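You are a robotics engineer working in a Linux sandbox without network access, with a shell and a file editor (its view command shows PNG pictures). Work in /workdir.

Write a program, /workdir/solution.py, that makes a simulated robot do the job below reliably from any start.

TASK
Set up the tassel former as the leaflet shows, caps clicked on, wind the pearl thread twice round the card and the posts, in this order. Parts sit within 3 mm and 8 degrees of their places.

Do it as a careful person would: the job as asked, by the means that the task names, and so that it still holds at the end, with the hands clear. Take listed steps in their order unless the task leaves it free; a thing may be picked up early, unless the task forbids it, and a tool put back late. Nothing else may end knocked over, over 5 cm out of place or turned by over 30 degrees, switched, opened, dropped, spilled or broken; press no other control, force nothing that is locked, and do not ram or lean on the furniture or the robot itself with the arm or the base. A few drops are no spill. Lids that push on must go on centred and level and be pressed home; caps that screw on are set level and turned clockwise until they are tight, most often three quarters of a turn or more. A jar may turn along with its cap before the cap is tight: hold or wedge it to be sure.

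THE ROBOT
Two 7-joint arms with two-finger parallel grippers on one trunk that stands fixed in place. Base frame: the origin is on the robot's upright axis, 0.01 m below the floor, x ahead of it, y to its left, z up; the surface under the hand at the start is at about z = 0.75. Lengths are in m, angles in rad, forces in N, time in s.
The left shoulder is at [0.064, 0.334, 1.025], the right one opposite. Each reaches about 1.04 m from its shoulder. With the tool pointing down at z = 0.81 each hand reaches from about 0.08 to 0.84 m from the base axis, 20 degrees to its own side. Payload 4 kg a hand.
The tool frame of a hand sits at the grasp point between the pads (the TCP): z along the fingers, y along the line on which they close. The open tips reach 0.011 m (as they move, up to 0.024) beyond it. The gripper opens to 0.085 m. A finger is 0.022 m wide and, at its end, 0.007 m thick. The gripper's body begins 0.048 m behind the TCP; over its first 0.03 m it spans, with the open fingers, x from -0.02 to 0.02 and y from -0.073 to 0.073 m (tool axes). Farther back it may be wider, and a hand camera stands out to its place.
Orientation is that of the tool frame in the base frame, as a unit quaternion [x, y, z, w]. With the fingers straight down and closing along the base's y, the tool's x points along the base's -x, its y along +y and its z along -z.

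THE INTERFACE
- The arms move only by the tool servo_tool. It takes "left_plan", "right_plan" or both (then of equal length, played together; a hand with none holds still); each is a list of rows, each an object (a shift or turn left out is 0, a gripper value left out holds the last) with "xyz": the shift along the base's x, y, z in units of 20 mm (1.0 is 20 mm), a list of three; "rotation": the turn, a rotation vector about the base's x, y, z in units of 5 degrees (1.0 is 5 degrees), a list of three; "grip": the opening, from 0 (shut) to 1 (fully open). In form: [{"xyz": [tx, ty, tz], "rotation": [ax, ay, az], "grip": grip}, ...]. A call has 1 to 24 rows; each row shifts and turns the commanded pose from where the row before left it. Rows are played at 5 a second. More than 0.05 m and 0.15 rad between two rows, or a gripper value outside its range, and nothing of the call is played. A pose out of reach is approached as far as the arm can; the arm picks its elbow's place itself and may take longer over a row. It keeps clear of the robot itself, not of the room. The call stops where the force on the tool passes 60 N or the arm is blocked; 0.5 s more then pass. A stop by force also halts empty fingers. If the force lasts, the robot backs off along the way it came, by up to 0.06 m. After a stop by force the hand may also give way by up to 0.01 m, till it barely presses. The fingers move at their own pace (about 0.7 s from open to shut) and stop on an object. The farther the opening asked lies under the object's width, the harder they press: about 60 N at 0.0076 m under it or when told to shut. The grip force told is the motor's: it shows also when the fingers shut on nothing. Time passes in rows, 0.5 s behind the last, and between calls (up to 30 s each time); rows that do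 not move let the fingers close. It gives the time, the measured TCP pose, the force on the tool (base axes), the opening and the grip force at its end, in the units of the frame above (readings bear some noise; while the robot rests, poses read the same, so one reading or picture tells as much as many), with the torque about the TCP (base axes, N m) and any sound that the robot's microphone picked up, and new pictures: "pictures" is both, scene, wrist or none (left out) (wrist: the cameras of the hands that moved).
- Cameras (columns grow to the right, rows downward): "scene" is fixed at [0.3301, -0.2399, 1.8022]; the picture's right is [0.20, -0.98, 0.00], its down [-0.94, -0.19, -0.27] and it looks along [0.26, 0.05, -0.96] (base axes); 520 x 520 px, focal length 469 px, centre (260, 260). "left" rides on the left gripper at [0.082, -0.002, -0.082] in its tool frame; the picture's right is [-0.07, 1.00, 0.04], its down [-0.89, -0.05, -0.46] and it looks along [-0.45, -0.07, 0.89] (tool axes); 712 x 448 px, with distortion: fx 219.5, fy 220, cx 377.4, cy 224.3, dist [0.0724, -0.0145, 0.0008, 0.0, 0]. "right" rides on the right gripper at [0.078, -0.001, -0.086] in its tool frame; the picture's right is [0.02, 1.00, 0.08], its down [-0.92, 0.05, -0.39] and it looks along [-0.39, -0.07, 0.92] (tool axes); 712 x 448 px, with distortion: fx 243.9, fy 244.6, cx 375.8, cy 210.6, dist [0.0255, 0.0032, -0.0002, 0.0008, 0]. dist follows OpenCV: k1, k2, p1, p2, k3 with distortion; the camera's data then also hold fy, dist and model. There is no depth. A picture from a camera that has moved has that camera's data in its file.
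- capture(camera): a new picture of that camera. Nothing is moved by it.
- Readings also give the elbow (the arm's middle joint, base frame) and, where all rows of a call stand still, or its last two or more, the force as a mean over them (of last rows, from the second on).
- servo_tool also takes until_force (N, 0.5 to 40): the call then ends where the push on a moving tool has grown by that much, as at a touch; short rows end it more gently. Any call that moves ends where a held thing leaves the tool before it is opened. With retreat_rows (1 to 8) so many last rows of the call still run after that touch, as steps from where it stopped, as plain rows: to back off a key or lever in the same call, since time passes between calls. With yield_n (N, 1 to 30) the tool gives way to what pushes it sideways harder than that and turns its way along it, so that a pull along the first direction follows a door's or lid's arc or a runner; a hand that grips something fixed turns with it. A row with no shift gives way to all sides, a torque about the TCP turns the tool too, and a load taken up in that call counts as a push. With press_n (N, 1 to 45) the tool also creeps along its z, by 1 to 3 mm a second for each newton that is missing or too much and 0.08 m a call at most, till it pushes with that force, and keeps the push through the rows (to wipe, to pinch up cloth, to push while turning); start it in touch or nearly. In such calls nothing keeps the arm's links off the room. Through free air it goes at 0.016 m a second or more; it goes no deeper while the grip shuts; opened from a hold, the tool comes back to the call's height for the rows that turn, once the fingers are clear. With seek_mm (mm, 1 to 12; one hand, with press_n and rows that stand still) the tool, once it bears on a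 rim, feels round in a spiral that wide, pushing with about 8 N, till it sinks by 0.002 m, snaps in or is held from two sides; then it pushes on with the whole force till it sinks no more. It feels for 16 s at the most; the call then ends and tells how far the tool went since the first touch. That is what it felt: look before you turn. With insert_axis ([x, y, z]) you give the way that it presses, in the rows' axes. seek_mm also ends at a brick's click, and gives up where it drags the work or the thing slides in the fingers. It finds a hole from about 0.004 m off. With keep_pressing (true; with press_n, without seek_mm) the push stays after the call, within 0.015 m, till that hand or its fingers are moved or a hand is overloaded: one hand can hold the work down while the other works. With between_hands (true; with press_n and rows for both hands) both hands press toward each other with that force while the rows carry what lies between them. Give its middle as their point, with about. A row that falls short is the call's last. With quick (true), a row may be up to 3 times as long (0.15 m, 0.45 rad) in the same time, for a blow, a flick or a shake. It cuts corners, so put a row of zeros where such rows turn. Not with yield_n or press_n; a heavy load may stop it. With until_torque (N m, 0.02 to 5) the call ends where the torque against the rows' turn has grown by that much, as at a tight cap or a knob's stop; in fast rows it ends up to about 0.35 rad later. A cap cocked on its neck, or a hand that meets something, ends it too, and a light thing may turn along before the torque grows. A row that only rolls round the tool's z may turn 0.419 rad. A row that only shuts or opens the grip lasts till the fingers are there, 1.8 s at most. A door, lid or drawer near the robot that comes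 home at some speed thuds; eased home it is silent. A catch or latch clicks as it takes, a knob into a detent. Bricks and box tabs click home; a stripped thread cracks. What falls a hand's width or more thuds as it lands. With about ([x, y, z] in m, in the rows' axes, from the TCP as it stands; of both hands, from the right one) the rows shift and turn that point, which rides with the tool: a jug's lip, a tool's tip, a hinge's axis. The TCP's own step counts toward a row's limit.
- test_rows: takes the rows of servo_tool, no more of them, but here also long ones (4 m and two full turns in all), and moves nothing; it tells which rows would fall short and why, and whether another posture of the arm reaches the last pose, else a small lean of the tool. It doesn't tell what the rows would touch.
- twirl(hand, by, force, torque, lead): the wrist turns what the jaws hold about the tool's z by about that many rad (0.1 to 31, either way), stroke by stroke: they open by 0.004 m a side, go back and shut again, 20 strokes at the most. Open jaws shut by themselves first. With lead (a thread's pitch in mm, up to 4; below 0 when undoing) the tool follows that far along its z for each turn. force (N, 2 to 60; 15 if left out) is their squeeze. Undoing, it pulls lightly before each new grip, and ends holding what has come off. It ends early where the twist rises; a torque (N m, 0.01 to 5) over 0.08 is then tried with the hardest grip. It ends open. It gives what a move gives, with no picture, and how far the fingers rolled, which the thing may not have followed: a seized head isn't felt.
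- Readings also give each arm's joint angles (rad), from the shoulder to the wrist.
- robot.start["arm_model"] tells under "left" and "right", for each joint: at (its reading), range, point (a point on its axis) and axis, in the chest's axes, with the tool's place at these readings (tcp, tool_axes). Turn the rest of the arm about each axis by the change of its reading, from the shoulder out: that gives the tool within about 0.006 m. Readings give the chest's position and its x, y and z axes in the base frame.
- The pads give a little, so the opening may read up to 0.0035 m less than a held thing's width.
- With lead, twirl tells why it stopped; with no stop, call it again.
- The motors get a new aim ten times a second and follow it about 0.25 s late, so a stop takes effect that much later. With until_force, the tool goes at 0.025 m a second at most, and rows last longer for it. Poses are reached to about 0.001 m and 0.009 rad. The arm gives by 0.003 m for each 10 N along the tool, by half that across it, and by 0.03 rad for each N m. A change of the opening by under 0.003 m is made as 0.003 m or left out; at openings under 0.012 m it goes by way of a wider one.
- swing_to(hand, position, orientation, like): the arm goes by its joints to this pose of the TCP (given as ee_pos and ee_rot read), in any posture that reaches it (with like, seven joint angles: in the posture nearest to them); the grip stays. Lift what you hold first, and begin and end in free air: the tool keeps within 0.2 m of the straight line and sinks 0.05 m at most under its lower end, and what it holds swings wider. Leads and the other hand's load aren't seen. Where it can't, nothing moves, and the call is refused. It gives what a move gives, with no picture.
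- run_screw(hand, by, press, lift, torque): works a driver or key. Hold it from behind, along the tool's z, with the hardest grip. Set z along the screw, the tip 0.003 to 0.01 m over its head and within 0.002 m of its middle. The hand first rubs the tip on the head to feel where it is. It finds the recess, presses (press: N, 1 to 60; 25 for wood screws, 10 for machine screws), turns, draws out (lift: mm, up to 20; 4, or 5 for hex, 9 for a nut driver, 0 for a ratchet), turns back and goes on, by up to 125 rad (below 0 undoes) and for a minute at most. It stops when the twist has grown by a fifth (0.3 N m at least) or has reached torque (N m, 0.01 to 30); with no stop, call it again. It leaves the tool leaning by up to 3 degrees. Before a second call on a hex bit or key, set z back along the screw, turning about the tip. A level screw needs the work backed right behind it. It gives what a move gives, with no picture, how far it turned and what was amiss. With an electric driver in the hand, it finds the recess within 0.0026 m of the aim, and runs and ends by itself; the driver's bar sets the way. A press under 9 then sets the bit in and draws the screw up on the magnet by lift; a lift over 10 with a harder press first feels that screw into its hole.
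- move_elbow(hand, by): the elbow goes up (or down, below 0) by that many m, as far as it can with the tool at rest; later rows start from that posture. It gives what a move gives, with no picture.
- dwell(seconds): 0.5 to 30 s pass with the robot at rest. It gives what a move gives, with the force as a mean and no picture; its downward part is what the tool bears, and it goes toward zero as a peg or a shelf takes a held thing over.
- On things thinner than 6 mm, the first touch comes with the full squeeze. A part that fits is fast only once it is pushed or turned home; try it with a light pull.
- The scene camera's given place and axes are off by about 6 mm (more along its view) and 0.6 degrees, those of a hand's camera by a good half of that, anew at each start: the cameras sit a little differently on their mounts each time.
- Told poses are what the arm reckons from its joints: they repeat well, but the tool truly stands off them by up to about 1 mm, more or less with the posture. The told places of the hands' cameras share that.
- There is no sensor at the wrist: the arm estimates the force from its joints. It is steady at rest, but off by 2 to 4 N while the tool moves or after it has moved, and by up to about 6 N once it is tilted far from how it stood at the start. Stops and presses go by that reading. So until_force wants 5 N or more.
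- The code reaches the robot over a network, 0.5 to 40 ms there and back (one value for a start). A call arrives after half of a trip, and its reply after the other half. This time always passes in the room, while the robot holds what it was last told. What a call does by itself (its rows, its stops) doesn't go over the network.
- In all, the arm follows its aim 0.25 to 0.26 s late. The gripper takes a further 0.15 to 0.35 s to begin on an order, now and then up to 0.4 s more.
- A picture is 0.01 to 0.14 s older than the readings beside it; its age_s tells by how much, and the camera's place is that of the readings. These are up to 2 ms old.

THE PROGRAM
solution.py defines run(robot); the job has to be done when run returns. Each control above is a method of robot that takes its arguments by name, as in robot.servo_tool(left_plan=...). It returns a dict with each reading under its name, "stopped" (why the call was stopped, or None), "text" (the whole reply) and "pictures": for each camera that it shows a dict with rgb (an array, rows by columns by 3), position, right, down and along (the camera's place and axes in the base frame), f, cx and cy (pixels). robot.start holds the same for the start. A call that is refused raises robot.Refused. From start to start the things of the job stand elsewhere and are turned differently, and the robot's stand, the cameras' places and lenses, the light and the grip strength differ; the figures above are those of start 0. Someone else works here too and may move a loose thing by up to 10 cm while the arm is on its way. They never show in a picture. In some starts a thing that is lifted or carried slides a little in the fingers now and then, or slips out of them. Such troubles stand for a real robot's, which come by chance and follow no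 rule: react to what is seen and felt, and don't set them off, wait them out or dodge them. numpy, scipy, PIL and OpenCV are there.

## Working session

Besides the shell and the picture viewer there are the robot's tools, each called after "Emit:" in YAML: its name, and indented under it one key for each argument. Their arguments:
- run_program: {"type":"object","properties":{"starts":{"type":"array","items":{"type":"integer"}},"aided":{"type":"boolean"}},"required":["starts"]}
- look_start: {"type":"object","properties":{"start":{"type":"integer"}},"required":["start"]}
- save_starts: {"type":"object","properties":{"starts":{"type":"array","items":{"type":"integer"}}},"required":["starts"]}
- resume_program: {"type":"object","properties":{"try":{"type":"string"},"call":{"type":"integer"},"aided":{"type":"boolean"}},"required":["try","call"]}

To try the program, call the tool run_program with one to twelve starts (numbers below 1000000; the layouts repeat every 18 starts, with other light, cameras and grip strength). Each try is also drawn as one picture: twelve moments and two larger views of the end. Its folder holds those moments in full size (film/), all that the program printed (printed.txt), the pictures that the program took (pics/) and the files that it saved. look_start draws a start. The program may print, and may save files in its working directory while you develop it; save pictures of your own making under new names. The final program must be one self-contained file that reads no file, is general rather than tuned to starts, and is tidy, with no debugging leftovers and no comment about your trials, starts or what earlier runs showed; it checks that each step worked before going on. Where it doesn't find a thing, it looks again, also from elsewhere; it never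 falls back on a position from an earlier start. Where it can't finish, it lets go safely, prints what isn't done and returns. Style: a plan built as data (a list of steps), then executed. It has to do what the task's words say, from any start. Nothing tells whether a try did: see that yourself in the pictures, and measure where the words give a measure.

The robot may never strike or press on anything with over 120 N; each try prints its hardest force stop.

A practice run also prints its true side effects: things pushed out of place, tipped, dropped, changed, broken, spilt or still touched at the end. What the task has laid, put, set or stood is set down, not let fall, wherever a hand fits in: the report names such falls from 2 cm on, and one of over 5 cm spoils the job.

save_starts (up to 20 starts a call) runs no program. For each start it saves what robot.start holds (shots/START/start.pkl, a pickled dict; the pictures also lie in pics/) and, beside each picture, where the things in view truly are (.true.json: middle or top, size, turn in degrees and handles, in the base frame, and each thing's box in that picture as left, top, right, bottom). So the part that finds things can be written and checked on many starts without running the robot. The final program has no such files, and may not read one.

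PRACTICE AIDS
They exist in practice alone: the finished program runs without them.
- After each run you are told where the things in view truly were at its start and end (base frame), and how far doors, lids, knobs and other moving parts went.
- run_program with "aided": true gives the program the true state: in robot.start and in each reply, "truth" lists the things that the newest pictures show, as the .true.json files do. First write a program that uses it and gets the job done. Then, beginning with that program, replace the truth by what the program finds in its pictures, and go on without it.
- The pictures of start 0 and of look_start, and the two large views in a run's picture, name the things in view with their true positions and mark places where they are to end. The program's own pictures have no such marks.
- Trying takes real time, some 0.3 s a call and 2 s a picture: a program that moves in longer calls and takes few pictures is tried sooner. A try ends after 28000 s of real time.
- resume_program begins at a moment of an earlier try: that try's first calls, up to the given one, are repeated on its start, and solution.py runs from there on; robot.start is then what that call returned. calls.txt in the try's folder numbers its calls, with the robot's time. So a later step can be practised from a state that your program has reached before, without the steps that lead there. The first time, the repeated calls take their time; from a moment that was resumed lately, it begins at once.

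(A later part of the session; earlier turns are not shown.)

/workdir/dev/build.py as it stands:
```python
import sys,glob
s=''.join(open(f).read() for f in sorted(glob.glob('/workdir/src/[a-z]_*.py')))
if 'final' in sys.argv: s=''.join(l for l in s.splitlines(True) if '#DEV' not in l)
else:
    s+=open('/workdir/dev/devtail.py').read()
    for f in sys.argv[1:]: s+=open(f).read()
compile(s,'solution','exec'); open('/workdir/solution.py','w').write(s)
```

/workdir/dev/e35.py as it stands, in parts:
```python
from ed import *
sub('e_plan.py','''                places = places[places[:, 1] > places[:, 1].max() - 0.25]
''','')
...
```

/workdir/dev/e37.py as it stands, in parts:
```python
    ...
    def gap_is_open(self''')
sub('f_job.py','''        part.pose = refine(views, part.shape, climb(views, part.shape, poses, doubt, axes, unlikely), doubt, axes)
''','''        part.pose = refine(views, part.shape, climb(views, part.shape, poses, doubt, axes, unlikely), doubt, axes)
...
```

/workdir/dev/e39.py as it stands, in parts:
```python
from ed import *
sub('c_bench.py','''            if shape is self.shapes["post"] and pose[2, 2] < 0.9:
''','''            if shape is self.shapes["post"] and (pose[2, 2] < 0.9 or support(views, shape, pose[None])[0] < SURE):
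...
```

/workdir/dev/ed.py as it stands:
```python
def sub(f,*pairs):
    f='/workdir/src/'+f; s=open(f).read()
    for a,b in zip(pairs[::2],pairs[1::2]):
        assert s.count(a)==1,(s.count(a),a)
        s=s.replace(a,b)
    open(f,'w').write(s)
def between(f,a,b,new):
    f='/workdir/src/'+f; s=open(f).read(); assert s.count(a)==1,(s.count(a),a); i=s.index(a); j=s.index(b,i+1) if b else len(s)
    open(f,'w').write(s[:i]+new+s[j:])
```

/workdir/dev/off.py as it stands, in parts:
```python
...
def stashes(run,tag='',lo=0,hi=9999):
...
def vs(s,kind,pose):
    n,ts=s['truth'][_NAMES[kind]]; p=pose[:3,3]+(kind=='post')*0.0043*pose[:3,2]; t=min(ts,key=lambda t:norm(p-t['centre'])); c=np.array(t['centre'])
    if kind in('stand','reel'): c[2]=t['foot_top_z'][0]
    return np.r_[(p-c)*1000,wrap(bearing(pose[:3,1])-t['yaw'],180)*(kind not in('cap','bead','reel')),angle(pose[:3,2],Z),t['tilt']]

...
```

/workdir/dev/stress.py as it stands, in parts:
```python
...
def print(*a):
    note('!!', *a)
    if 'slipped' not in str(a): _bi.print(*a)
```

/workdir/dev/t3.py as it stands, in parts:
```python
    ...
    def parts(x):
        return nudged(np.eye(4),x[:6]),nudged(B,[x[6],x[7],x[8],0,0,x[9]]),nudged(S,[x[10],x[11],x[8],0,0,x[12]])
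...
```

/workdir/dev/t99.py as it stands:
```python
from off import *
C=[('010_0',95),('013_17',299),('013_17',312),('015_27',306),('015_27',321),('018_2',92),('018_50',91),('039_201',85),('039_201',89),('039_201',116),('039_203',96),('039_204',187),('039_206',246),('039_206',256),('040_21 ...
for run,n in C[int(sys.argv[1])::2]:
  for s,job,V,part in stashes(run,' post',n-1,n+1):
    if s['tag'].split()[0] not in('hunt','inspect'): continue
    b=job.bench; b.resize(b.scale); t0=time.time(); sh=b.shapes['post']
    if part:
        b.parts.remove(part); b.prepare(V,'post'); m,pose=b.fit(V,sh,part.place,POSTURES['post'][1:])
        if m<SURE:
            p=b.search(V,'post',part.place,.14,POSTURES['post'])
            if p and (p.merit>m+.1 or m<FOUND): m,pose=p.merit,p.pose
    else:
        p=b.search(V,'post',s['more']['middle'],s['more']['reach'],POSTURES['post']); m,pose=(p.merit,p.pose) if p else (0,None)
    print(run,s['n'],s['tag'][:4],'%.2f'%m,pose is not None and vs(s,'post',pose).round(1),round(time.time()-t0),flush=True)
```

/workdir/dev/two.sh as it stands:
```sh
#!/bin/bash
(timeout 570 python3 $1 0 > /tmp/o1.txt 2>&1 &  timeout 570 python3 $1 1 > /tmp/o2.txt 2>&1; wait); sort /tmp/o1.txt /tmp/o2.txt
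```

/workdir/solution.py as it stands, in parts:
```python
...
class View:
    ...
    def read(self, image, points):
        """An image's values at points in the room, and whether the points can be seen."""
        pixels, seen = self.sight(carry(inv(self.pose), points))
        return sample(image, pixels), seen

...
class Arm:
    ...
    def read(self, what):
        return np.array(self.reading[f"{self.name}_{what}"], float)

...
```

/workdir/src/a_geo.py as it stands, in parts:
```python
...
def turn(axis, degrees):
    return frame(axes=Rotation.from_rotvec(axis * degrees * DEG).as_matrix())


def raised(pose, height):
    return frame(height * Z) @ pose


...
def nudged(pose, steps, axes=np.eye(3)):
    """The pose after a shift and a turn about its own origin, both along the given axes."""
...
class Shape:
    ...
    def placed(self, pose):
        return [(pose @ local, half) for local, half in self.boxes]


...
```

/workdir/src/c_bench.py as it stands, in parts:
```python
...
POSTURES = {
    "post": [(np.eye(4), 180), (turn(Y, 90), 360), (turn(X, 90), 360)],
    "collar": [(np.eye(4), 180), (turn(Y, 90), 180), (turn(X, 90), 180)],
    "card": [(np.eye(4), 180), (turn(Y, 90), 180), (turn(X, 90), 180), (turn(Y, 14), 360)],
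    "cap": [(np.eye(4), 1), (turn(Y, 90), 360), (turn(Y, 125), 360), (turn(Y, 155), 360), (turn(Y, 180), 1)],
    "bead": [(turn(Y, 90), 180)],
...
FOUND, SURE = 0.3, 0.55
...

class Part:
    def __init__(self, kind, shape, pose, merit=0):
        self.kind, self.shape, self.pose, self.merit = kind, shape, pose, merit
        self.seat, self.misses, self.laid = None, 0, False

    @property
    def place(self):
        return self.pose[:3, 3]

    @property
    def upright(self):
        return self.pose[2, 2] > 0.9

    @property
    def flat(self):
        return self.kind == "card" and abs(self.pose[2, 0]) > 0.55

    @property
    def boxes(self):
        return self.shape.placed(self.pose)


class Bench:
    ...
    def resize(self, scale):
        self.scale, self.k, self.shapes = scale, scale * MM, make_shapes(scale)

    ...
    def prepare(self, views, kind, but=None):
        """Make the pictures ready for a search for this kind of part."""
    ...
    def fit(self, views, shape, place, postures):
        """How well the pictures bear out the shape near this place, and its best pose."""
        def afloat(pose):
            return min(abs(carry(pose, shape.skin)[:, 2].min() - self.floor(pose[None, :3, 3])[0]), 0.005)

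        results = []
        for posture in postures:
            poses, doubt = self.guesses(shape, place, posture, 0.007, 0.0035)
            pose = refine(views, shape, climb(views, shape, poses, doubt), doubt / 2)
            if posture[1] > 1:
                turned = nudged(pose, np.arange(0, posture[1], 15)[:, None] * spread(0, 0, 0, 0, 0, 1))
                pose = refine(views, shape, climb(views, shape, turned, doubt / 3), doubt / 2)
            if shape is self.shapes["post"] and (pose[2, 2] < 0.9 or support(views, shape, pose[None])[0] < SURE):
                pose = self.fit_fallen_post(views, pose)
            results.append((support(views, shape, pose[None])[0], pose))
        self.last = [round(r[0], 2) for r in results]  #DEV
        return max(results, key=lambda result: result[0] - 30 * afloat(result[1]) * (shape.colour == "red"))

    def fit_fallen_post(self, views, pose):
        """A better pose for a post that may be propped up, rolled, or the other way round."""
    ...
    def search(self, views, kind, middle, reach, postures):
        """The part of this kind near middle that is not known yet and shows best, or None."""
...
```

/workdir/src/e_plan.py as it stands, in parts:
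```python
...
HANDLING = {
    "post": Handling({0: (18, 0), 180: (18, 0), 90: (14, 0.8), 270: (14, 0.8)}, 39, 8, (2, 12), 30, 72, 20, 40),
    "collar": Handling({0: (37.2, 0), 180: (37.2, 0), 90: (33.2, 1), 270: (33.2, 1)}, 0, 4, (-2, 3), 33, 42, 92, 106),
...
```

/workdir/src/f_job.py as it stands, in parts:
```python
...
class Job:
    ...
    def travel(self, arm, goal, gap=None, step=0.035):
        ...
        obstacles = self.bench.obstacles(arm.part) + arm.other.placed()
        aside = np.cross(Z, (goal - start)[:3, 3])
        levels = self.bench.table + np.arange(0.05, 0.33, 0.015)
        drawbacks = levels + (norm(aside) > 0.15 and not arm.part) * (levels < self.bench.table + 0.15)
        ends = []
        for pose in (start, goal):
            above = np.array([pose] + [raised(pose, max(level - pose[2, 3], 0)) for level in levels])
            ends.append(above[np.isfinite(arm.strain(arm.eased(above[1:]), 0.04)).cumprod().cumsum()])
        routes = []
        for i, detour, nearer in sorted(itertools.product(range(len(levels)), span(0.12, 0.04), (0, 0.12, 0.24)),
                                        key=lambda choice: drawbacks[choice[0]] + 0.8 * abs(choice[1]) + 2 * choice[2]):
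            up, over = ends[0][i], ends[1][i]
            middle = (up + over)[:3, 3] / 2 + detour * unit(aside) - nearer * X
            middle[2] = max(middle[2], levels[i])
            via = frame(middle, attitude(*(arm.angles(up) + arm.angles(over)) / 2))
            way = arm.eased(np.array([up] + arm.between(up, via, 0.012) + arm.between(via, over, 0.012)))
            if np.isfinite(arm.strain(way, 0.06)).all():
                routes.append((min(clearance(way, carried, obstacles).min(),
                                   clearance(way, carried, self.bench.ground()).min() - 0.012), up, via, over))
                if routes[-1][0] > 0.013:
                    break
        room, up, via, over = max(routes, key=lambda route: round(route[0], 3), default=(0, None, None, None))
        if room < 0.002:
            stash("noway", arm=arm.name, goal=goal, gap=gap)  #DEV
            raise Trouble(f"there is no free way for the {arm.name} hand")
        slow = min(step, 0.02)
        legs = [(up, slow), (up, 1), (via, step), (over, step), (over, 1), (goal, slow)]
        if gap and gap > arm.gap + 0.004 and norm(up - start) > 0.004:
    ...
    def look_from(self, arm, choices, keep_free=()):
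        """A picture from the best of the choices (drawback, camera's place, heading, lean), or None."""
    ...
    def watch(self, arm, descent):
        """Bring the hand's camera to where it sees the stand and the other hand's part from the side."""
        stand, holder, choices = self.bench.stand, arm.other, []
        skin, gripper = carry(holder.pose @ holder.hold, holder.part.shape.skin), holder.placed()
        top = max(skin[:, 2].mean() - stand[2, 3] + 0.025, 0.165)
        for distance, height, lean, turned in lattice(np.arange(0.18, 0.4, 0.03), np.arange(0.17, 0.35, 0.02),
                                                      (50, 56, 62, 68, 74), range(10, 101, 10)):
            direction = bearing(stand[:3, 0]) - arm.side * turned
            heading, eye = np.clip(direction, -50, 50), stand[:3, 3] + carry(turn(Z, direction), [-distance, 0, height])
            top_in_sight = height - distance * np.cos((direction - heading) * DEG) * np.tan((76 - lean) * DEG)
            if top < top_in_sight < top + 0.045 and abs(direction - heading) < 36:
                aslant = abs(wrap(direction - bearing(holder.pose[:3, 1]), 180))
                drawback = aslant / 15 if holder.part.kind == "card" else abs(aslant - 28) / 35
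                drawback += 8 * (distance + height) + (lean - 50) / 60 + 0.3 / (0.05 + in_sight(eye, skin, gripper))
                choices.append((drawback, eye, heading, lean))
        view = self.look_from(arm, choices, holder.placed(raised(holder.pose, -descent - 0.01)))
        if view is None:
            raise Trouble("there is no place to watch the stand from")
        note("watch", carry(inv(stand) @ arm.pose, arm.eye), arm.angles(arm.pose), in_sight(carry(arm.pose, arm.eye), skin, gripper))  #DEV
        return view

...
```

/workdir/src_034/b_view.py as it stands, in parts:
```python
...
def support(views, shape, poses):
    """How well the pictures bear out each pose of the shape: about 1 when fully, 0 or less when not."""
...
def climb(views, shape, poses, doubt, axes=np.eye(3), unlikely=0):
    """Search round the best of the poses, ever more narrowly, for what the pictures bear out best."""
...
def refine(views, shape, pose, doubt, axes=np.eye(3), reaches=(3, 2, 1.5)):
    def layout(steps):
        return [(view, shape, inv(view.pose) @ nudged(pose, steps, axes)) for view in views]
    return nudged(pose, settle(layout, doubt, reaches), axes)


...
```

```bash
cd /workdir/dev && (V=1 N=watch timeout 280 python3 mock.py 0 1 2 3 4 5 6 7 8 > /tmp/w1.txt & V=1 N=watch timeout 280 python3 mock.py 9 10 11 12 13 14 15 16 17 > /tmp/w2.txt; wait); cat > e40.py <<'EOF'
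from ed import *
sub('f_job.py','''        view = self.look_from(arm, choices, holder.placed(raised(holder.pose, -descent - 0.01)))
''','''        beneath = [box for depth in (descent + 0.01, 0.1) for box in holder.placed(raised(holder.pose, -depth))]
        view = self.look_from(arm, choices, beneath)
''')
EOF
python3 e40.py;  (V=1 N=watch timeout 280 python3 mock.py 0 1 2 3 4 5 6 7 8 > /tmp/w3.txt & V=1 N=watch timeout 280 python3 mock.py 9 10 11 12 13 14 15 16 17 > /tmp/w4.txt; wait); diff <(grep -h watch /tmp/w1.txt /tmp/w2.txt) <(grep -h watch /tmp/w3.txt /tmp/w4.txt) | head -30; grep -hv "watch\|The former" /tmp/w3.txt /tmp/w4.txt
```

```text
9c9
< watch [-0.09  0.16  0.25] [-50.  50.  -0.] 0.53125
---
> watch [-0.06  0.17  0.25] [-50.  50.  -0.] 0.5078125
16c16
< watch [-0.09  0.16  0.23] [-50.  56.  -0.] 0.5390625
---
> watch [-0.09  0.16  0.25] [-50.  50.   0.] 0.515625
37c37
< watch [-0.09  0.16  0.23] [-50.  56.   0.] 0.5390625
---
> watch [-0.11  0.18  0.25] [-50.  56.   0.] 0.5390625
39c39
< watch [-0.11  0.18  0.23] [-50.  62.   0.] 0.39285714285714285
---
> watch [-0.12  0.21  0.23] [-50.  62.   0.] 0.4642857142857143
44c44
< watch [-0.09  0.16  0.23] [-50.  56.  -0.] 0.5390625
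---
> watch [-0.09  0.16  0.27] [-50.  50.  -0.] 0.5078125
58c58
< watch [-0.09  0.16  0.23] [-50.  56.  -0.] 0.5390625
---
> watch [-0.11  0.18  0.27] [-50.  50.  -0.] 0.53125
60,61c60,61
< watch [-0.11  0.18  0.23] [-50.  62.  -0.] 0.30357142857142855
< watch [-0.18  0.03  0.29] [-27.  50.  -0.] 0.8589743589743589
---
> watch [-0.12  0.21  0.23] [-50.  62.   0.] 0.4107142857142857
> watch [-0.18  0.03  0.29] [-27.  50.   0.] 0.8589743589743589
0 calls 225 elbows 20 rows 2380 low elbow 0.99 near 0.17 [] dq [0.18 0.19 0.2 ] 41
1 calls 217 elbows 16 rows 2294 low elbow 0.96 near 0.17 [] dq [0.18 0.18 0.19] 39
2 calls 219 elbows 20 rows 2184 low elbow 0.99 near 0.16 [] dq [0.18 0.18 0.19] 38
3 calls 221 elbows 19 rows 2269 low elbow 1.00 near 0.18 [] dq [0.18 0.2  0.2 ] 38
4 calls 203 elbows 12 rows 1979 low elbow 1.00 near 0.17 [] dq [0.16 0.16 0.18] 31
5 calls 204 elbows 14 rows 2101 low elbow 1.00 near 0.18 [] dq [0.17 0.17 0.17] 31
6 calls 213 elbows 12 rows 2144 low elbow 0.95 near 0.16 [] dq [0.18 0.18 0.18] 27
9 calls 221 elbows 24 rows 2294 low elbow 0.99 near 0.17 [] dq [0.18 0.18 0.2 ] 36
10 calls 218 elbows 18 rows 2231 low elbow 1.02 near 0.18 [] dq [0.18 0.19 0.2 ] 39
11 calls 201 elbows 10 rows 2029 low elbow 1.04 near 0.16 [] dq [0.17 0.17 0.18] 40
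12 calls 207 elbows 15 rows 2051 low elbow 1.00 near 0.17 [] dq [0.16 0.17 0.18] 38
13 calls 217 elbows 15 rows 2177 low elbow 1.06 near 0.16 [] dq [0.16 0.16 0.17] 34
14 calls 232 elbows 17 rows 2439 low elbow 1.00 near 0.16 [] dq [0.17 0.17 0.18] 39
15 calls 198 elbows 9 rows 2061 low elbow 0.98 near 0.18 [] dq [0.16 0.16 0.17] 32
```

```bash
cd /workdir/dev && cat > e41.py <<'EOF'
from ed import *
sub('e_plan.py','39, 8, (2, 12), 30, 72, 20, 40)','39, 8, (2, 12), 30, 72, 20, 50)')
sub('f_job.py','''        routes = []
''','''        routes, ample = [], 0.026 if arm.part and arm.part.kind == "post" else 0.013  # a post may slide down
''','if routes[-1][0] > 0.013:','if routes[-1][0] > ample:')
EOF
python3 e41.py; (timeout 575 python3 t96.py $(seq 54 62) > /tmp/o1.txt 2>&1 &  V=1 N=" plan" timeout 575 python3 mock.py 4 11 12 13 15 17 5 0 > /tmp/o2.txt 2>&1; wait); cat /tmp/o1.txt | cut -c1-150; grep -A2 "calls" /tmp/o2.txt | cut -c1-130
```

```text
po 8 po 9 co 24 co 6 ca 20 ca 29 The former is set up and the thread is wound twice round it.
0 calls 278 elbows 28 rows 2932 low elbow 0.96 near 0.16 [] dq [0.19 0.19 0.2 ] 47
po 8 po 29 co 10 co 26 ca 22 ca 33 The former is set up and the thread is wound twice round it.
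1 calls 319 elbows 34 rows 3322 low elbow 1.00 near 0.16 [] dq [0.2  0.2  0.22] 52
po 22 po 20 co 7 co 17 ca 42 ca 25 The former is set up and the thread is wound twice round it.
2 calls 311 elbows 28 rows 3235 low elbow 0.90 near 0.18 [] dq [0.19 0.2  0.21] 47
po 10 po 12 co 7 co 7 ca 41 ca 24 The former is set up and the thread is wound twice round it.
3 calls 283 elbows 26 rows 2939 low elbow 0.88 near 0.17 [] dq [0.2  0.2  0.22] 40
po 8 po 25 co 21 co 7 ca 7 ca 45 The former is set up and the thread is wound twice round it.
4 calls 277 elbows 28 rows 2685 low elbow 0.99 near 0.17 [] dq [0.19 0.2  0.23] 47
po 7 po 35 co 9 co 9 ca 41 ca 41 The former is set up and the thread is wound twice round it.
5 calls 306 elbows 27 rows 3172 low elbow 0.99 near 0.17 [] dq [0.19 0.19 0.25] 49
po 6 po 9 co 9 co 9 ca 29 ca 8 The former is set up and the thread is wound twice round it.
6 calls 242 elbows 23 rows 2458 low elbow 0.96 near 0.20 [] dq [0.19 0.24 0.25] 33
po 9 po 9 co 6 co 19 ca 51 ca 41 The former is set up and the thread is wound twice round it.
7 calls 307 elbows 28 rows 3093 low elbow 0.94 near 0.17 [] dq [0.18 0.21 0.22] 47
po 7 po 9 co 23 co 9 ca 51 ca 43 The former is set up and the thread is wound twice round it.
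8 calls 303 elbows 37 rows 3062 low elbow 1.00 near 0.17 [] dq [0.19 0.2  0.2 ] 43
4 calls 202 elbows 12 rows 1986 low elbow 1.00 near 0.17 [] dq [0.16 0.16 0.18] 36
 plan True right -0.0028621081322494912 [ 5. 30.  0.] 30.0 31.0625 0
 plan True right 0.20425636312461937 [-1. 30.  0.] 30.0 31.0625 0
--
11 calls 202 elbows 10 rows 2042 low elbow 1.03 near 0.16 [] dq [0.17 0.17 0.18] 38
 plan True right 0.13698071228417855 [-6. 30.  0.] 30.0 31.662499999999994 0
 plan True right 0.23709616044723653 [-6. 30.  0.] 30.0 31.662499999999994 0
--
12 calls 207 elbows 15 rows 2067 low elbow 1.00 near 0.17 [] dq [0.17 0.17 0.18] 37
 plan True right 0.09017040454010805 [ 3. 30.  0.] 30.0 31.5875 0
 plan True right 0.16816003781739286 [ 2. 30.  0.] 30.0 31.5875 0
--
13 calls 217 elbows 15 rows 2199 low elbow 1.06 near 0.16 [] dq [0.16 0.16 0.17] 39
 plan True right 0.10188022180436831 [-5. 30.  0.] 30.0 30.875000000000007 0
 plan True right 0.2961408941075889 [-7. 30.  0.] 30.0 30.875000000000007 0
--
15 calls 198 elbows 9 rows 2071 low elbow 0.98 near 0.18 [] dq [0.16 0.16 0.17] 31
 plan True right 0.039675609610433094 [ 6. 30.  0.] 30.0 30.650000000000002 0
 plan True right 0.13159172049878093 [22. 30.  0.] 30.0 30.650000000000002 0
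--
17 calls 205 elbows 19 rows 2116 low elbow 1.05 near 0.16 [] dq [0.19 0.2  0.21] 36
 plan True right 0.04197044274977449 [12. 30. -0.] 30.0 31.7 0
 plan True right 0.31361829206560293 [-6. 30.  0.] 30.0 31.7 0
--
5 calls 204 elbows 14 rows 2118 low elbow 1.00 near 0.18 [] dq [0.17 0.17 0.18] 35
 plan True right 0.037317231255435346 [-9. 30.  0.] 30.0 30.6875 0
 plan True right 0.21013827738542878 [ 4. 30.  0.] 30.0 30.6875 0
--
0 calls 225 elbows 20 rows 2391 low elbow 0.99 near 0.17 [] dq [0.18 0.19 0.2 ] 36
```

```bash
cd /workdir/dev && cat > e42.py <<'EOF'
from ed import *
sub('c_bench.py','''            if shape is self.shapes["post"] and (pose[2, 2] < 0.9 or support(views, shape, pose[None])[0] < SURE):
                pose = self.fit_fallen_post(views, pose)
''','''            fallen_post = shape is self.shapes["post"] and pose[2, 2] < 0.9
            doubtful = support(views, shape, pose[None])[0] < SURE
            if fallen_post or doubtful and shape in (self.shapes["post"], self.shapes["collar"]):
                pose = fit_freely(views, shape, pose)
            if shape is self.shapes["post"] and pose[2, 2] < 0.9:
                either_way = np.array([pose, pose @ turn(X, 180)])
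                pose = either_way[support(views, self.shapes["pin"], either_way).argmax()]
''',
'''class Part:''','''def fit_freely(views, shape, pose):
    """The pose, or a clearly better one near it for a part that is propped up, rolled or the other way round."""
    size, chance, best = np.ptp(shape.skin, axis=0), np.random.default_rng(0), pose
    jolt = np.r_[0.005 + size / 16, 0.018 / np.sqrt(size @ size - size ** 2)]
    for width in (1, 0.6, 0.3):
        axes = best[:3, :3]
        poses = nudged(best, chance.normal(size=(1500, 6)) * jolt * width, axes)
        poses[::3], poses[0] = poses[::3] @ turn(X, 180), best
        best = refine(views, shape, climb(views, shape, poses, jolt / 4, axes), jolt / 8, axes)
    before, after = support(views, shape, np.array([pose, best]))
    return best if after > max(before + 0.05, SURE) else pose


class Part:''')
EOF
python3 e42.py; ./two.sh t99.py; grep -h "inspect collar" ../runs/0[1-4]*/log.txt | wc -l;  grep "inspect collar\|hunt collar" ../runs/0[1-4]*/log.txt | awk '{s=$0; sub(/.*collar \[/,"",s); sub(/\].*/,"",s); n=split(s,a," "); m=-9; for(i=1;i<=n;i++) if(a[i]>m) m=a[i]; if(m<0.56 && m>0.12) print}' | sed 's/.*runs.//;s/_start/_/;s/.log.txt:/ /' | grep -v 039_204 | cut -c1-120 | head -40
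```

```text
010_0 95 insp 0.61 [ 0.6  0.7 -0.4  0.1 90.  90. ] 8
013_17 299 insp 0.82 [ -1.3   0.3  -0.3   0.2  99.7 100. ] 8
013_17 312 insp 0.74 [ -0.9  -0.4  -1.2   0.2 108.3 108. ] 8
015_27 306 insp 0.76 [ 0.3  0.3 -0.5  0.2 78.5 78. ] 8
015_27 321 insp 0.76 [-0.2  0.3 -0.8 -0.4 76.1 76. ] 7
018_2 92 insp 0.89 [-0.2  0.1 -0.7  0.7 67.6 68. ] 7
018_50 91 insp 1.14 [ 0.4 -1.5 -0.1 -1.8 97.7 98. ] 7
039_201 116 insp 0.76 [-0.4  0.8  1.3 -0.2 82.1 81. ] 8
039_201 85 hunt 0.98 [  0.6   0.5  -0.3  -1.4 105.1 105. ] 8
039_201 89 insp 0.93 [  0.5   0.8   0.4   2.3 105.2 105. ] 7
039_203 96 insp 0.72 [ 0.6 -0.6 -0.5  0.  83.  84. ] 8
039_204 187 hunt 0.92 [-0.3  1.7 -0.6  0.3 74.9 75. ] 38
039_206 246 insp 0.75 [ -0.1  -0.7  -1.2   0.5 113.2 113. ] 7
039_206 256 hunt 0.66 [ -0.4  -0.7  -1.1   0.6 113.2 113. ] 12
040_210 102 insp 1.05 [ 0.5  1.5 -0.5  0.4 72.8 73. ] 8
040_210 113 hunt 0.85 [ 0.8  1.7 -0.7  0.4 72.7 73. ] 18
040_210 117 insp 1.06 [ 0.7  1.5 -0.5  0.4 72.6 73. ] 8
040_210 129 hunt 0.85 [ 0.5  1.6  0.   0.8 72.8 73. ] 16
040_210 133 insp 1.11 [ 0.7  1.3 -0.   0.4 72.7 73. ] 7
040_210 145 hunt 0.84 [ 0.4  1.5 -0.5  0.5 72.6 73. ] 17
040_210 83 hunt 0.88 [ 0.7  1.6 -0.5  0.4 72.8 73. ] 16
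040_214 148 hunt 0.66 [ 0.6  0.3 -0.5  1.  18.5 18. ] 16
040_215 86 insp 1.08 [ 0.7  0.6  0.4 -2.8 69.8 70. ] 6
391
011_8 #123 hunt collar [0.44 0.42 0.46 0.39 0.34 0.31] <-1.8 -15.6 12.0 y40 t105/0>
013_10 #117 inspect collar [0.47] <-0.3 1.2 -0.1 y-0 t0/0>
013_11 #132 hunt collar [0.36 0.15 0.20 0.33 0.18 0.17] <0.4 -0.2 -0.6 y1 t1/0>
013_13 #131 inspect collar [0.55] <0.2 -2.3 1.3 y-1 t13/14>
013_15 #99 hunt collar [0.26 0.16 0.22 0.20 0.19 0.19] None
013_15 #109 hunt collar [0.31 0.28 0.24 0.26 0.26 0.25] None
013_15 #132 hunt collar [0.25 0.20 0.17 0.22 0.19 0.18] None
013_15 #142 hunt collar [0.27 0.29 0.27 0.26 0.26 0.24] None
013_15 #165 hunt collar [0.25 0.19 0.21 0.21 0.17 0.17] None
013_15 #176 hunt collar [0.28 0.24 0.28 0.26 0.26 0.25] None
013_15 #199 hunt collar [0.25 0.20 0.20 0.21 0.18 0.18] None
013_15 #210 hunt collar [0.26 0.26 0.30 0.26 0.26 0.25] None
013_15 #233 hunt collar [0.26 0.23 0.20 0.21 0.20 0.20] None
013_15 #243 hunt collar [0.30 0.26 0.32 0.26 0.26 0.26] None
013_15 #266 hunt collar [0.19 0.27 0.24 0.21 0.20 0.19] None
013_15 #277 hunt collar [0.28 0.32 0.25 0.26 0.25 0.24] None
014_36 #107 hunt collar [0.28 0.24 0.28 0.26 0.24 0.24] None
014_36 #117 hunt collar [0.38 0.30 0.34 0.28 0.27 0.26] <-0.6 0.6 1.2 y-0 t1/0>
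014_36 #125 inspect collar [0.24] <-0.6 -0.3 -0.1 y-0 t1/0>
014_36 #143 hunt collar [0.31 0.26 0.29 0.28 0.26 0.25] None
014_36 #158 hunt collar [0.31 0.27 0.24 0.27 0.26 0.25] None
014_36 #169 hunt collar [0.40 0.36 0.29 0.34 0.26 0.26] <-0.5 -0.0 0.4 y-0 t0/0>
014_36 #176 inspect collar [0.20] <-0.7 -0.2 -0.4 y-0 t0/0>
014_36 #193 hunt collar [0.32 0.33 0.30 0.29 0.28 0.26] None
014_36 #208 hunt collar [0.29 0.30 0.25 0.27 0.25 0.25] None
014_36 #217 hunt collar [0.25 0.33 0.29 0.27 0.26 0.25] None
014_36 #240 hunt collar [0.29 0.25 0.25 0.27 0.24 0.23] None
014_36 #251 hunt collar [0.29 0.29 0.33 0.27 0.26 0.24] None
014_36 #274 hunt collar [0.30 0.27 0.30 0.26 0.24 0.21] None
014_36 #284 hunt collar [0.33 0.29 0.38 0.29 0.28 0.28] <109.1 181.0 -11.9 y-14 t1/0>
014_36 #304 hunt collar [0.32 0.32 0.25 0.25 0.24 0.22] None
014_36 #321 hunt collar [0.30 0.28 0.27 0.27 0.26 0.25] None
014_36 #332 hunt collar [0.42 0.29 0.29 0.32 0.25 0.24] <-0.6 0.5 0.8 y-0 t1/0>
014_36 #340 inspect collar [0.20] <-0.9 0.1 -0.1 y-0 t1/0>
014_41 #128 inspect collar [0.47] <1.8 3.4 0.4 y-0 t22/22>
015_36 #97 inspect collar [0.38] <-0.1 0.1 -0.5 y-0 t1/0>
015_36 #125 inspect collar [0.39] <-0.5 -0.1 -0.8 y-0 t1/0>
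016_36 #97 inspect collar [0.38] <-0.2 -0.6 -0.1 y-0 t1/0>
016_36 #125 inspect collar [0.39] <-0.4 -0.4 -0.4 y-1 t1/0>
019_123 #93 inspect collar [0.54] <-1.7 -1.0 -1.0 y0 t1/0>
```

```bash
cd /workdir/dev && python3 - <<'EOF'
from ed import *
between('c_bench.py','    def fit_fallen_post','    def search','')
EOF
cat > t102.py <<'EOF'
from off import *
C=[('011_8',123),('013_10',117),('013_11',132),('013_15',99),('013_15',109),('013_15',142),('014_36',107),('014_36',117),('014_36',125),('014_36',143),('014_36',284),('014_41',128),('015_36',97),('016_36',125),('019_123',93),('039_204',444),('039_204',437),('039_206',355)]
for run,n in C[int(sys.argv[1])::2]:
  for s,job,V,part in stashes(run,' collar',n-1,n+1):
    if s['tag'].split()[0] not in('hunt','inspect'): continue
    b=job.bench; b.resize(b.scale); t0=time.time(); sh=b.shapes['collar']
    if part:
        b.parts.remove(part); b.prepare(V,'collar'); m,pose=b.fit(V,sh,part.place,POSTURES['collar'][:1])
    else:
        p=b.search(V,'collar',s['more']['middle'],s['more']['reach'],POSTURES['collar']); m,pose=(p.merit,p.pose) if p else (0,None)
    print(run,s['n'],s['tag'][:4],'%.2f'%m,pose is not None and vs(s,'collar',pose).round(1),np.array(b.last[:4]),round(time.time()-t0),flush=True)
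EOF
./two.sh t102.py
```

```text
011_8 123 hunt 0.68 [ 0.6 -0.7  0.6  0.5  0.4  0. ] [0.68 0.31 0.23 0.35] 22
013_10 117 insp 0.60 [-0.3  1.2 -0.1 -0.4  0.1  0. ] [0.6] 1
013_11 132 hunt 0.52 [ 0.4 -0.2 -0.6  0.6  0.7  0. ] [0.52 0.45 0.14 0.14] 29
013_15 109 hunt 0.61 [ 1.1 -0.1 -0.1 -0.4  0.8  0. ] [0.61 0.5  0.56 0.46] 18
013_15 142 hunt 0.61 [ 1.2 -0.2  0.2 -0.3  0.8  0. ] [0.61 0.53 0.54 0.46] 17
013_15 99 hunt 0.63 [ 0.3  0.1  0.4 -0.2  0.4  0. ] [0.63 0.59 0.33 0.27] 19
014_36 107 hunt 0.59 [-0.8  0.   0.7 -0.   0.8  0. ] [0.59 0.42 0.53 0.33] 25
014_36 117 hunt 0.42 [-0.6  0.3  0.8 -0.1  0.7  0. ] [0.42 0.41 0.25 0.39] 26
014_36 125 insp 0.39 [-0.6 -0.3 -0.1 -0.1  0.4  0. ] [0.39] 3
014_36 143 hunt 0.61 [-1.3  0.1  1.1  0.1  2.1  0. ] [0.61 0.41 0.5  0.36] 18
014_36 284 hunt 0.43 [-0.5  0.6  1.2 -0.3  0.4  0. ] [0.43 0.4  0.43 0.3 ] 21
014_41 128 insp 0.61 [ 1.8  3.4  0.4 -0.1 22.3 22. ] [0.61] 1
015_36 97 insp 0.38 [-0.1  0.2 -0.5  0.1  0.8  0. ] [0.38] 3
016_36 125 insp 0.39 [-0.4 -0.4 -0.4 -0.8  0.6  0. ] [0.39] 2
019_123 93 insp 0.54 [-1.7 -1.  -1.   0.2  1.3  0. ] [0.54] 2
039_204 437 hunt 0.47 [-0.4  0.6 -0.4 -0.4 48.4 48. ] [0.47 0.23 0.19 0.25] 26
039_204 444 hunt 0.00 False [0.23 0.23 0.23 0.21] 22
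039_206 355 hunt 0.53 [  1.3   0.1  -2.9 -87.6  32.8 140. ] [0.53 0.44 0.15 0.13] 18
```

```bash
cd /workdir/dev && python3 build.py stress.py && python3 -c "import ast;ast.parse(open('/workdir/solution.py').read())"; awk 'length>120 && !/#DEV/' ../src/*.py
```

```text
(no output)
```

Emit:
run_program:
  starts: [216,217,218,219,220,221,222,223]
  aided: true

```text
start 216: the program ran to its end; ended at 1365 s after 552 calls; force stops 0; side effects: none; picture: runs/041_start216/film.png
truly, at the start (base frame, m): grooved post middle [0.647, -0.35, 0.815], turned 81.0 degrees; post collar middle [0.522, -0.25, 0.764], turned 148.0 degrees; grooved post middle [0.676, -0.425, 0.815], turned 94.0 degrees; post collar middle [0.496, -0.068, 0.764], turned -169.0 degrees; laminate former card middle [0.606, -0.401, 0.796], turned -86.0 degrees; red post cap middle [0.508, -0.388, 0.767], turned 145.0 degrees; red post cap middle [0.648, -0.517, 0.758], turned 19.0 degrees; pearl thread middle [0.758, 0.2, 0.753]; card top [0.619, -0.221, 0.831], turned 92.0 degrees; pink kurti middle [0.605, -0.777, 0.781], its own corners (two of the hem, then the upper outer ends) [[0.605, -0.697, 0.751], [0.609, -0.77, 0.751], [0.504, -0.82, 0.751], [0.685, -0.726, 0.751]], the middle of its top edge [0.578, -0.859, 0.755], 20% lying open; winding stand middle [0.62, -0.249, 0.776], turned -88.0 degrees; maroon winding board middle [0.598, -0.245, 0.763], turned -86.0 degrees
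truly, at the end (base frame, m): grooved post middle [0.621, -0.276, 0.83], turned 92.0 degrees; post collar middle [0.621, -0.276, 0.798], turned 92.0 degrees; grooved post middle [0.619, -0.221, 0.83], turned -88.0 degrees; post collar middle [0.62, -0.221, 0.798], turned 92.0 degrees; laminate former card middle [0.62, -0.249, 0.84], turned -87.0 degrees; red post cap middle [0.619, -0.222, 0.887], turned 109.0 degrees; red post cap middle [0.621, -0.276, 0.887], turned 68.0 degrees; pearl thread middle [0.675, -0.122, 0.781]; card top [0.62, -0.221, 0.831], turned 92.0 degrees; teal end bead middle [0.604, -0.336, 0.766], turned 164.0 degrees; winding stand middle [0.621, -0.249, 0.776], turned -88.0 degrees; maroon winding board middle [0.598, -0.245, 0.763], turned -86.0 degrees; pink kurti middle [0.605, -0.777, 0.781], its own corners (two of the hem, then the upper outer ends) [[0.605, -0.697, 0.751], [0.609, -0.77, 0.751], [0.504, -0.82, 0.751], [0.685, -0.726, 0.751]], the middle of its top edge [0.578, -0.859, 0.755], 20% lying open; former leaflet middle [0.853, -0.283, 0.882], turned -93.0 degrees
left post in its socket: the fingers did not get the post properly
The former is set up and the thread is wound twice round it.

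start 217: the program ran to its end; ended at 1146 s after 466 calls; force stops 0; side effects: none; picture: runs/041_start217/film.png
truly, at the start (base frame, m): grooved post middle [0.658, -0.304, 0.817], turned 89.0 degrees; post collar middle [0.469, -0.103, 0.762], turned -141.0 degrees; grooved post middle [0.657, -0.365, 0.817], turned 89.0 degrees; post collar middle [0.498, -0.017, 0.765], turned -135.0 degrees; laminate former card middle [0.588, -0.334, 0.797], turned -91.0 degrees; red post cap middle [0.494, -0.185, 0.768], turned 175.0 degrees; red post cap middle [0.689, -0.389, 0.768], turned 150.0 degrees; pearl thread middle [0.681, 0.241, 0.754]; card top [0.62, -0.15, 0.834], turned 75.0 degrees; winding stand middle [0.613, -0.177, 0.776], turned -105.0 degrees; maroon winding board middle [0.593, -0.174, 0.763], turned -91.0 degrees; teal end bead middle [0.597, 0.329, 0.759], turned 97.0 degrees; pink kurti middle [0.606, -0.708, 0.782], its own corners (two of the hem, then the upper outer ends) [[0.602, -0.628, 0.751], [0.61, -0.701, 0.751], [0.507, -0.756, 0.751], [0.683, -0.654, 0.751]], the middle of its top edge [0.582, -0.791, 0.755], 20% lying open
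truly, at the end (base frame, m): grooved post middle [0.606, -0.204, 0.832], turned 75.0 degrees; post collar middle [0.605, -0.205, 0.799], turned 75.0 degrees; grooved post middle [0.62, -0.151, 0.832], turned 75.0 degrees; post collar middle [0.62, -0.15, 0.799], turned 75.0 degrees; laminate former card middle [0.612, -0.178, 0.843], turned -105.0 degrees; red post cap middle [0.606, -0.204, 0.89], turned 145.0 degrees; red post cap middle [0.62, -0.151, 0.891], turned -126.0 degrees; pearl thread middle [0.647, -0.056, 0.783]; card top [0.62, -0.15, 0.834], turned 75.0 degrees; teal end bead middle [0.579, -0.278, 0.767], turned -20.0 degrees; pink kurti middle [0.606, -0.708, 0.782], its own corners (two of the hem, then the upper outer ends) [[0.602, -0.628, 0.751], [0.61, -0.701, 0.751], [0.507, -0.756, 0.751], [0.683, -0.654, 0.751]], the middle of its top edge [0.582, -0.791, 0.755], 20% lying open; winding stand middle [0.613, -0.177, 0.776], turned -105.0 degrees; maroon winding board middle [0.593, -0.174, 0.763], turned -91.0 degrees
The former is set up and the thread is wound twice round it.

start 218: the program ran to its end; ended at 1283 s after 517 calls; force stops 0; side effects: none; picture: runs/041_start218/film.png
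truly, at the start (base frame, m): grooved post middle [0.673, -0.264, 0.8], turned 86.0 degrees; post collar middle [0.58, 0.04, 0.749], turned 84.0 degrees; grooved post middle [0.669, -0.325, 0.8], turned 86.0 degrees; post collar middle [0.487, -0.022, 0.739], turned -68.0 degrees; laminate former card middle [0.602, -0.29, 0.781], turned -94.0 degrees; red post cap middle [0.531, -0.11, 0.751], turned 33.0 degrees; red post cap middle [0.525, -0.412, 0.742], turned 81.0 degrees; pearl thread middle [0.761, 0.244, 0.737]; card top [0.631, -0.083, 0.817], turned 79.0 degrees; winding stand middle [0.625, -0.11, 0.76], turned -101.0 degrees; brass bush middle [0.747, 0.019, 1.392], turned -94.0 degrees; maroon winding board middle [0.616, -0.133, 0.747], turned -94.0 degrees; brass bush middle [0.743, -0.036, 1.392], turned -94.0 degrees
truly, at the end (base frame, m): grooved post middle [0.63, -0.083, 0.815], turned -101.0 degrees; post collar middle [0.618, -0.138, 0.783], turned 79.0 degrees; grooved post middle [0.619, -0.137, 0.815], turned 79.0 degrees; post collar middle [0.63, -0.083, 0.783], turned -102.0 degrees; laminate former card middle [0.624, -0.11, 0.826], turned -101.0 degrees; red post cap middle [0.619, -0.137, 0.873], turned 112.0 degrees; red post cap middle [0.629, -0.083, 0.873], turned 41.0 degrees; pearl thread middle [0.707, -0.02, 0.767]; card top [0.63, -0.083, 0.817], turned 79.0 degrees; pink kurti middle [0.599, -0.666, 0.765], its own corners (two of the hem, then the upper outer ends) [[0.599, -0.586, 0.735], [0.603, -0.659, 0.735], [0.497, -0.708, 0.735], [0.679, -0.616, 0.735]], the middle of its top edge [0.57, -0.748, 0.739], 20% lying open; teal end bead middle [0.595, -0.212, 0.751], turned -127.0 degrees; maroon winding board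 middle [0.615, -0.133, 0.747], turned -94.0 degrees
The former is set up and the thread is wound twice round it.

start 219: the program ran to its end; ended at 1518 s after 592 calls; force stops 0; side effects: none; picture: runs/041_start219/film.png
truly, at the start (base frame, m): grooved post middle [0.669, -0.257, 0.801], turned 85.0 degrees; post collar middle [0.499, 0.167, 0.739], turned 23.0 degrees; grooved post middle [0.684, -0.296, 0.801], turned 92.0 degrees; post collar middle [0.515, -0.059, 0.749], turned 172.0 degrees; laminate former card middle [0.613, -0.268, 0.781], turned -88.0 degrees; red post cap middle [0.629, -0.348, 0.742], turned -136.0 degrees; red post cap middle [0.538, -0.332, 0.751], turned 15.0 degrees; pearl thread middle [0.704, 0.316, 0.737]; card top [0.613, -0.091, 0.817], turned 94.0 degrees; pink kurti middle [0.65, -0.64, 0.765], its own corners (two of the hem, then the upper outer ends) [[0.642, -0.561, 0.735], [0.653, -0.632, 0.735], [0.554, -0.693, 0.734], [0.725, -0.582, 0.734]], the middle of its top edge [0.631, -0.724, 0.738], 20% lying open; brass bush middle [0.72, 0.112, 1.391], turned -88.0 degrees; brass bush middle [0.723, 0.057, 1.391], turned -88.0 degrees; winding stand middle [0.615, -0.119, 0.76], turned -86.0 degrees; maroon winding board middle [0.609, -0.108, 0.747], turned -88.0 degrees
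truly, at the end (base frame, m): grooved post middle [0.617, -0.09, 0.816], turned -85.0 degrees; post collar middle [0.622, -0.146, 0.783], turned -85.0 degrees; grooved post middle [0.623, -0.145, 0.816], turned 95.0 degrees; post collar middle [0.617, -0.089, 0.783], turned 95.0 degrees; laminate former card middle [0.619, -0.118, 0.827], turned -85.0 degrees; red post cap middle [0.617, -0.09, 0.875], turned 49.0 degrees; red post cap middle [0.623, -0.145, 0.875], turned -1.0 degrees; pearl thread middle [0.69, -0.016, 0.767]; card top [0.617, -0.089, 0.817], turned 95.0 degrees; pink kurti middle [0.65, -0.64, 0.765], its own corners (two of the hem, then the upper outer ends) [[0.642, -0.561, 0.735], [0.653, -0.632, 0.735], [0.554, -0.693, 0.734], [0.725, -0.582, 0.734]], the middle of its top edge [0.631, -0.724, 0.738], 20% lying open; teal end bead middle [0.593, -0.228, 0.75], turned -136.0 degrees; winding stand middle [0.62, -0.117, 0.76], turned -85.0 degrees
thread wound twice round the finished former: the stand is not where it was
thread wound twice round the finished former: the stand is not where it was
The former is set up and the thread is wound twice round it.

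start 220: the program ran to its end; ended at 1220 s after 492 calls; force stops 0; side effects: none; picture: runs/041_start220/film.png
truly, at the start (base frame, m): grooved post middle [0.78, -0.223, 0.81], turned 94.0 degrees; post collar middle [0.668, 0.103, 0.756], turned 102.0 degrees; grooved post middle [0.763, -0.299, 0.81], turned 77.0 degrees; post collar middle [0.619, -0.188, 0.756], turned -172.0 degrees; laminate former card middle [0.711, -0.261, 0.79], turned -86.0 degrees; red post cap middle [0.568, -0.143, 0.749], turned -53.0 degrees; red post cap middle [0.638, -0.115, 0.759], turned -67.0 degrees; pearl thread middle [0.779, 0.268, 0.744]; card top [0.707, -0.051, 0.827], turned 108.0 degrees; maroon winding board middle [0.701, -0.096, 0.754], turned -86.0 degrees; winding stand middle [0.716, -0.079, 0.768], turned -72.0 degrees
truly, at the end (base frame, m): grooved post middle [0.707, -0.051, 0.825], turned 108.0 degrees; post collar middle [0.725, -0.107, 0.792], turned 108.0 degrees; grooved post middle [0.725, -0.106, 0.825], turned 108.0 degrees; post collar middle [0.707, -0.051, 0.792], turned 108.0 degrees; laminate former card middle [0.716, -0.078, 0.837], turned -71.0 degrees; red post cap middle [0.707, -0.051, 0.886], turned -80.0 degrees; red post cap middle [0.725, -0.106, 0.886], turned -72.0 degrees; pearl thread middle [0.769, 0.017, 0.775]; card top [0.707, -0.051, 0.827], turned 108.0 degrees; pink kurti middle [0.761, -0.626, 0.772], its own corners (two of the hem, then the upper outer ends) [[0.751, -0.548, 0.742], [0.765, -0.619, 0.742], [0.667, -0.683, 0.741], [0.834, -0.566, 0.741]], the middle of its top edge [0.745, -0.712, 0.745], 20% lying open; teal end bead middle [0.672, -0.19, 0.758], turned -92.0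 degrees
The former is set up and the thread is wound twice round it.

start 221: the program ran to its end; ended at 1175 s after 467 calls; force stops 0; side effects: none; picture: runs/041_start221/film.png
truly, at the start (base frame, m): grooved post middle [0.721, -0.301, 0.814], turned 102.0 degrees; post collar middle [0.572, 0.047, 0.759], turned 112.0 degrees; grooved post middle [0.685, -0.402, 0.814], turned 84.0 degrees; post collar middle [0.586, -0.015, 0.761], turned -67.0 degrees; laminate former card middle [0.643, -0.354, 0.794], turned -97.0 degrees; red post cap middle [0.528, -0.463, 0.754], turned 84.0 degrees; red post cap middle [0.546, -0.073, 0.754], turned 60.0 degrees; pearl thread middle [0.913, 0.178, 0.748]; card top [0.688, -0.172, 0.831], turned 73.0 degrees; winding stand middle [0.679, -0.2, 0.772], turned -107.0 degrees; maroon winding board middle [0.665, -0.191, 0.759], turned -97.0 degrees
truly, at the end (base frame, m): grooved post middle [0.671, -0.227, 0.83], turned 73.0 degrees; post collar middle [0.688, -0.172, 0.796], turned 73.0 degrees; grooved post middle [0.688, -0.172, 0.83], turned 73.0 degrees; post collar middle [0.671, -0.228, 0.796], turned -108.0 degrees; laminate former card middle [0.679, -0.2, 0.841], turned -107.0 degrees; red post cap middle [0.671, -0.227, 0.89], turned -177.0 degrees; red post cap middle [0.688, -0.172, 0.89], turned 36.0 degrees; pearl thread middle [0.764, -0.093, 0.778]; card top [0.688, -0.172, 0.831], turned 73.0 degrees; teal end bead middle [0.647, -0.296, 0.763], turned -102.0 degrees; pink kurti middle [0.622, -0.722, 0.777], its own corners (two of the hem, then the upper outer ends) [[0.627, -0.643, 0.746], [0.627, -0.716, 0.746], [0.519, -0.76, 0.746], [0.705, -0.677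, 0.746]], the middle of its top edge [0.59, -0.803, 0.75], 20% lying open; winding stand middle [0.679, -0.2, 0.772], turned -107.0 degrees; maroon winding board middle [0.665, -0.191, 0.759], turned -97.0 degrees
The former is set up and the thread is wound twice round it.

start 222: the program ran to its end; ended at 1137 s after 463 calls; force stops 0; side effects: none; picture: runs/041_start222/film.png
truly, at the start (base frame, m): grooved post middle [0.704, -0.286, 0.806], turned 74.0 degrees; post collar middle [0.678, 0.093, 0.751], turned 140.0 degrees; grooved post middle [0.727, -0.344, 0.806], turned 89.0 degrees; post collar middle [0.53, -0.288, 0.75], turned -67.0 degrees; laminate former card middle [0.658, -0.312, 0.787], turned -91.0 degrees; red post cap middle [0.595, -0.183, 0.757], turned 62.0 degrees; red post cap middle [0.686, -0.405, 0.748], turned 171.0 degrees; pearl thread middle [0.726, 0.164, 0.743]; card top [0.688, -0.124, 0.823], turned 88.0 degrees; teal end bead middle [0.634, 0.253, 0.749], turned 129.0 degrees; maroon winding board middle [0.665, -0.151, 0.752], turned -91.0 degrees; winding stand middle [0.687, -0.152, 0.766], turned -92.0 degrees; pink kurti middle [0.671, -0.685, 0.771], its own corners (two of the hem, then the upper outer ends) [[0.668, -0.605, 0.741], [0.675, -0.678, 0.74], [0.571, -0.732, 0.74], [0.749, -0.632, 0.74]], the middle of its top edge [0.646, -0.768, 0.744], 20% lying open
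truly, at the end (base frame, m): grooved post middle [0.686, -0.18, 0.822], turned 88.0 degrees; post collar middle [0.688, -0.124, 0.789], turned -93.0 degrees; grooved post middle [0.688, -0.124, 0.822], turned 88.0 degrees; post collar middle [0.686, -0.18, 0.789], turned -93.0 degrees; laminate former card middle [0.687, -0.152, 0.833], turned -92.0 degrees; red post cap middle [0.686, -0.179, 0.88], turned 101.0 degrees; red post cap middle [0.688, -0.124, 0.88], turned -122.0 degrees; pearl thread middle [0.731, -0.041, 0.776]; card top [0.688, -0.124, 0.823], turned 88.0 degrees; pink kurti middle [0.671, -0.685, 0.771], its own corners (two of the hem, then the upper outer ends) [[0.668, -0.605, 0.741], [0.675, -0.678, 0.74], [0.571, -0.732, 0.74], [0.749, -0.632, 0.74]], the middle of its top edge [0.646, -0.768, 0.744], 20% lying open; teal end bead middle [0.618, -0.2, 0.757], turned -98.0 degrees; maroon winding board middle [0.665, -0.151, 0.752], turned -91.0 degrees; winding stand middle [0.687, -0.152, 0.766], turned -92.0 degrees
The former is set up and the thread is wound twice round it.

start 223: the program ran to its end; ended at 1487 s after 610 calls; force stops 0; side effects: none; picture: runs/041_start223/film.png
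truly, at the start (base frame, m): grooved post middle [0.729, -0.201, 0.811], turned 89.0 degrees; post collar middle [0.571, -0.165, 0.761], turned -65.0 degrees; grooved post middle [0.735, -0.234, 0.811], turned 100.0 degrees; post collar middle [0.58, 0.187, 0.751], turned -98.0 degrees; laminate former card middle [0.661, -0.231, 0.792], turned -91.0 degrees; red post cap middle [0.728, -0.391, 0.754], turned -98.0 degrees; red post cap middle [0.643, -0.355, 0.754], turned -3.0 degrees; pearl thread middle [0.779, 0.29, 0.749]; card top [0.666, -0.064, 0.828], turned 95.0 degrees; winding stand middle [0.669, -0.092, 0.772], turned -85.0 degrees; pink kurti middle [0.727, -0.631, 0.777], its own corners (two of the hem, then the upper outer ends) [[0.717, -0.552, 0.747], [0.73, -0.623, 0.747], [0.632, -0.686, 0.747], [0.8, -0.571, 0.747]], the middle of its top edge [0.71, -0.716, 0.751], 20% lying open; maroon winding board middle [0.666, -0.074, 0.759], turned -91.0 degrees; teal end bead middle [0.601, 0.337, 0.755], turned 128.0 degrees
truly, at the end (base frame, m): grooved post middle [0.671, -0.12, 0.827], turned 95.0 degrees; post collar middle [0.667, -0.065, 0.797], turned -85.0 degrees; grooved post middle [0.668, -0.065, 0.827], turned 95.0 degrees; post collar middle [0.671, -0.119, 0.794], turned -89.0 degrees; laminate former card middle [0.67, -0.093, 0.838], turned -87.0 degrees; red post cap middle [0.669, -0.067, 0.884], turned -107.0 degrees; red post cap middle [0.671, -0.121, 0.884], turned 152.0 degrees; pearl thread middle [0.742, 0.027, 0.776]; card top [0.666, -0.064, 0.828], turned 95.0 degrees; pink kurti middle [0.727, -0.631, 0.777], its own corners (two of the hem, then the upper outer ends) [[0.717, -0.552, 0.747], [0.73, -0.623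, 0.747], [0.632, -0.686, 0.747], [0.8, -0.571, 0.747]], the middle of its top edge [0.71, -0.716, 0.751], 20% lying open; teal end bead middle [0.63, -0.189, 0.763], turned 169.0 degrees
cap clicked on the left post: the cap is not where it was
The former is set up and the thread is wound twice round it.
```

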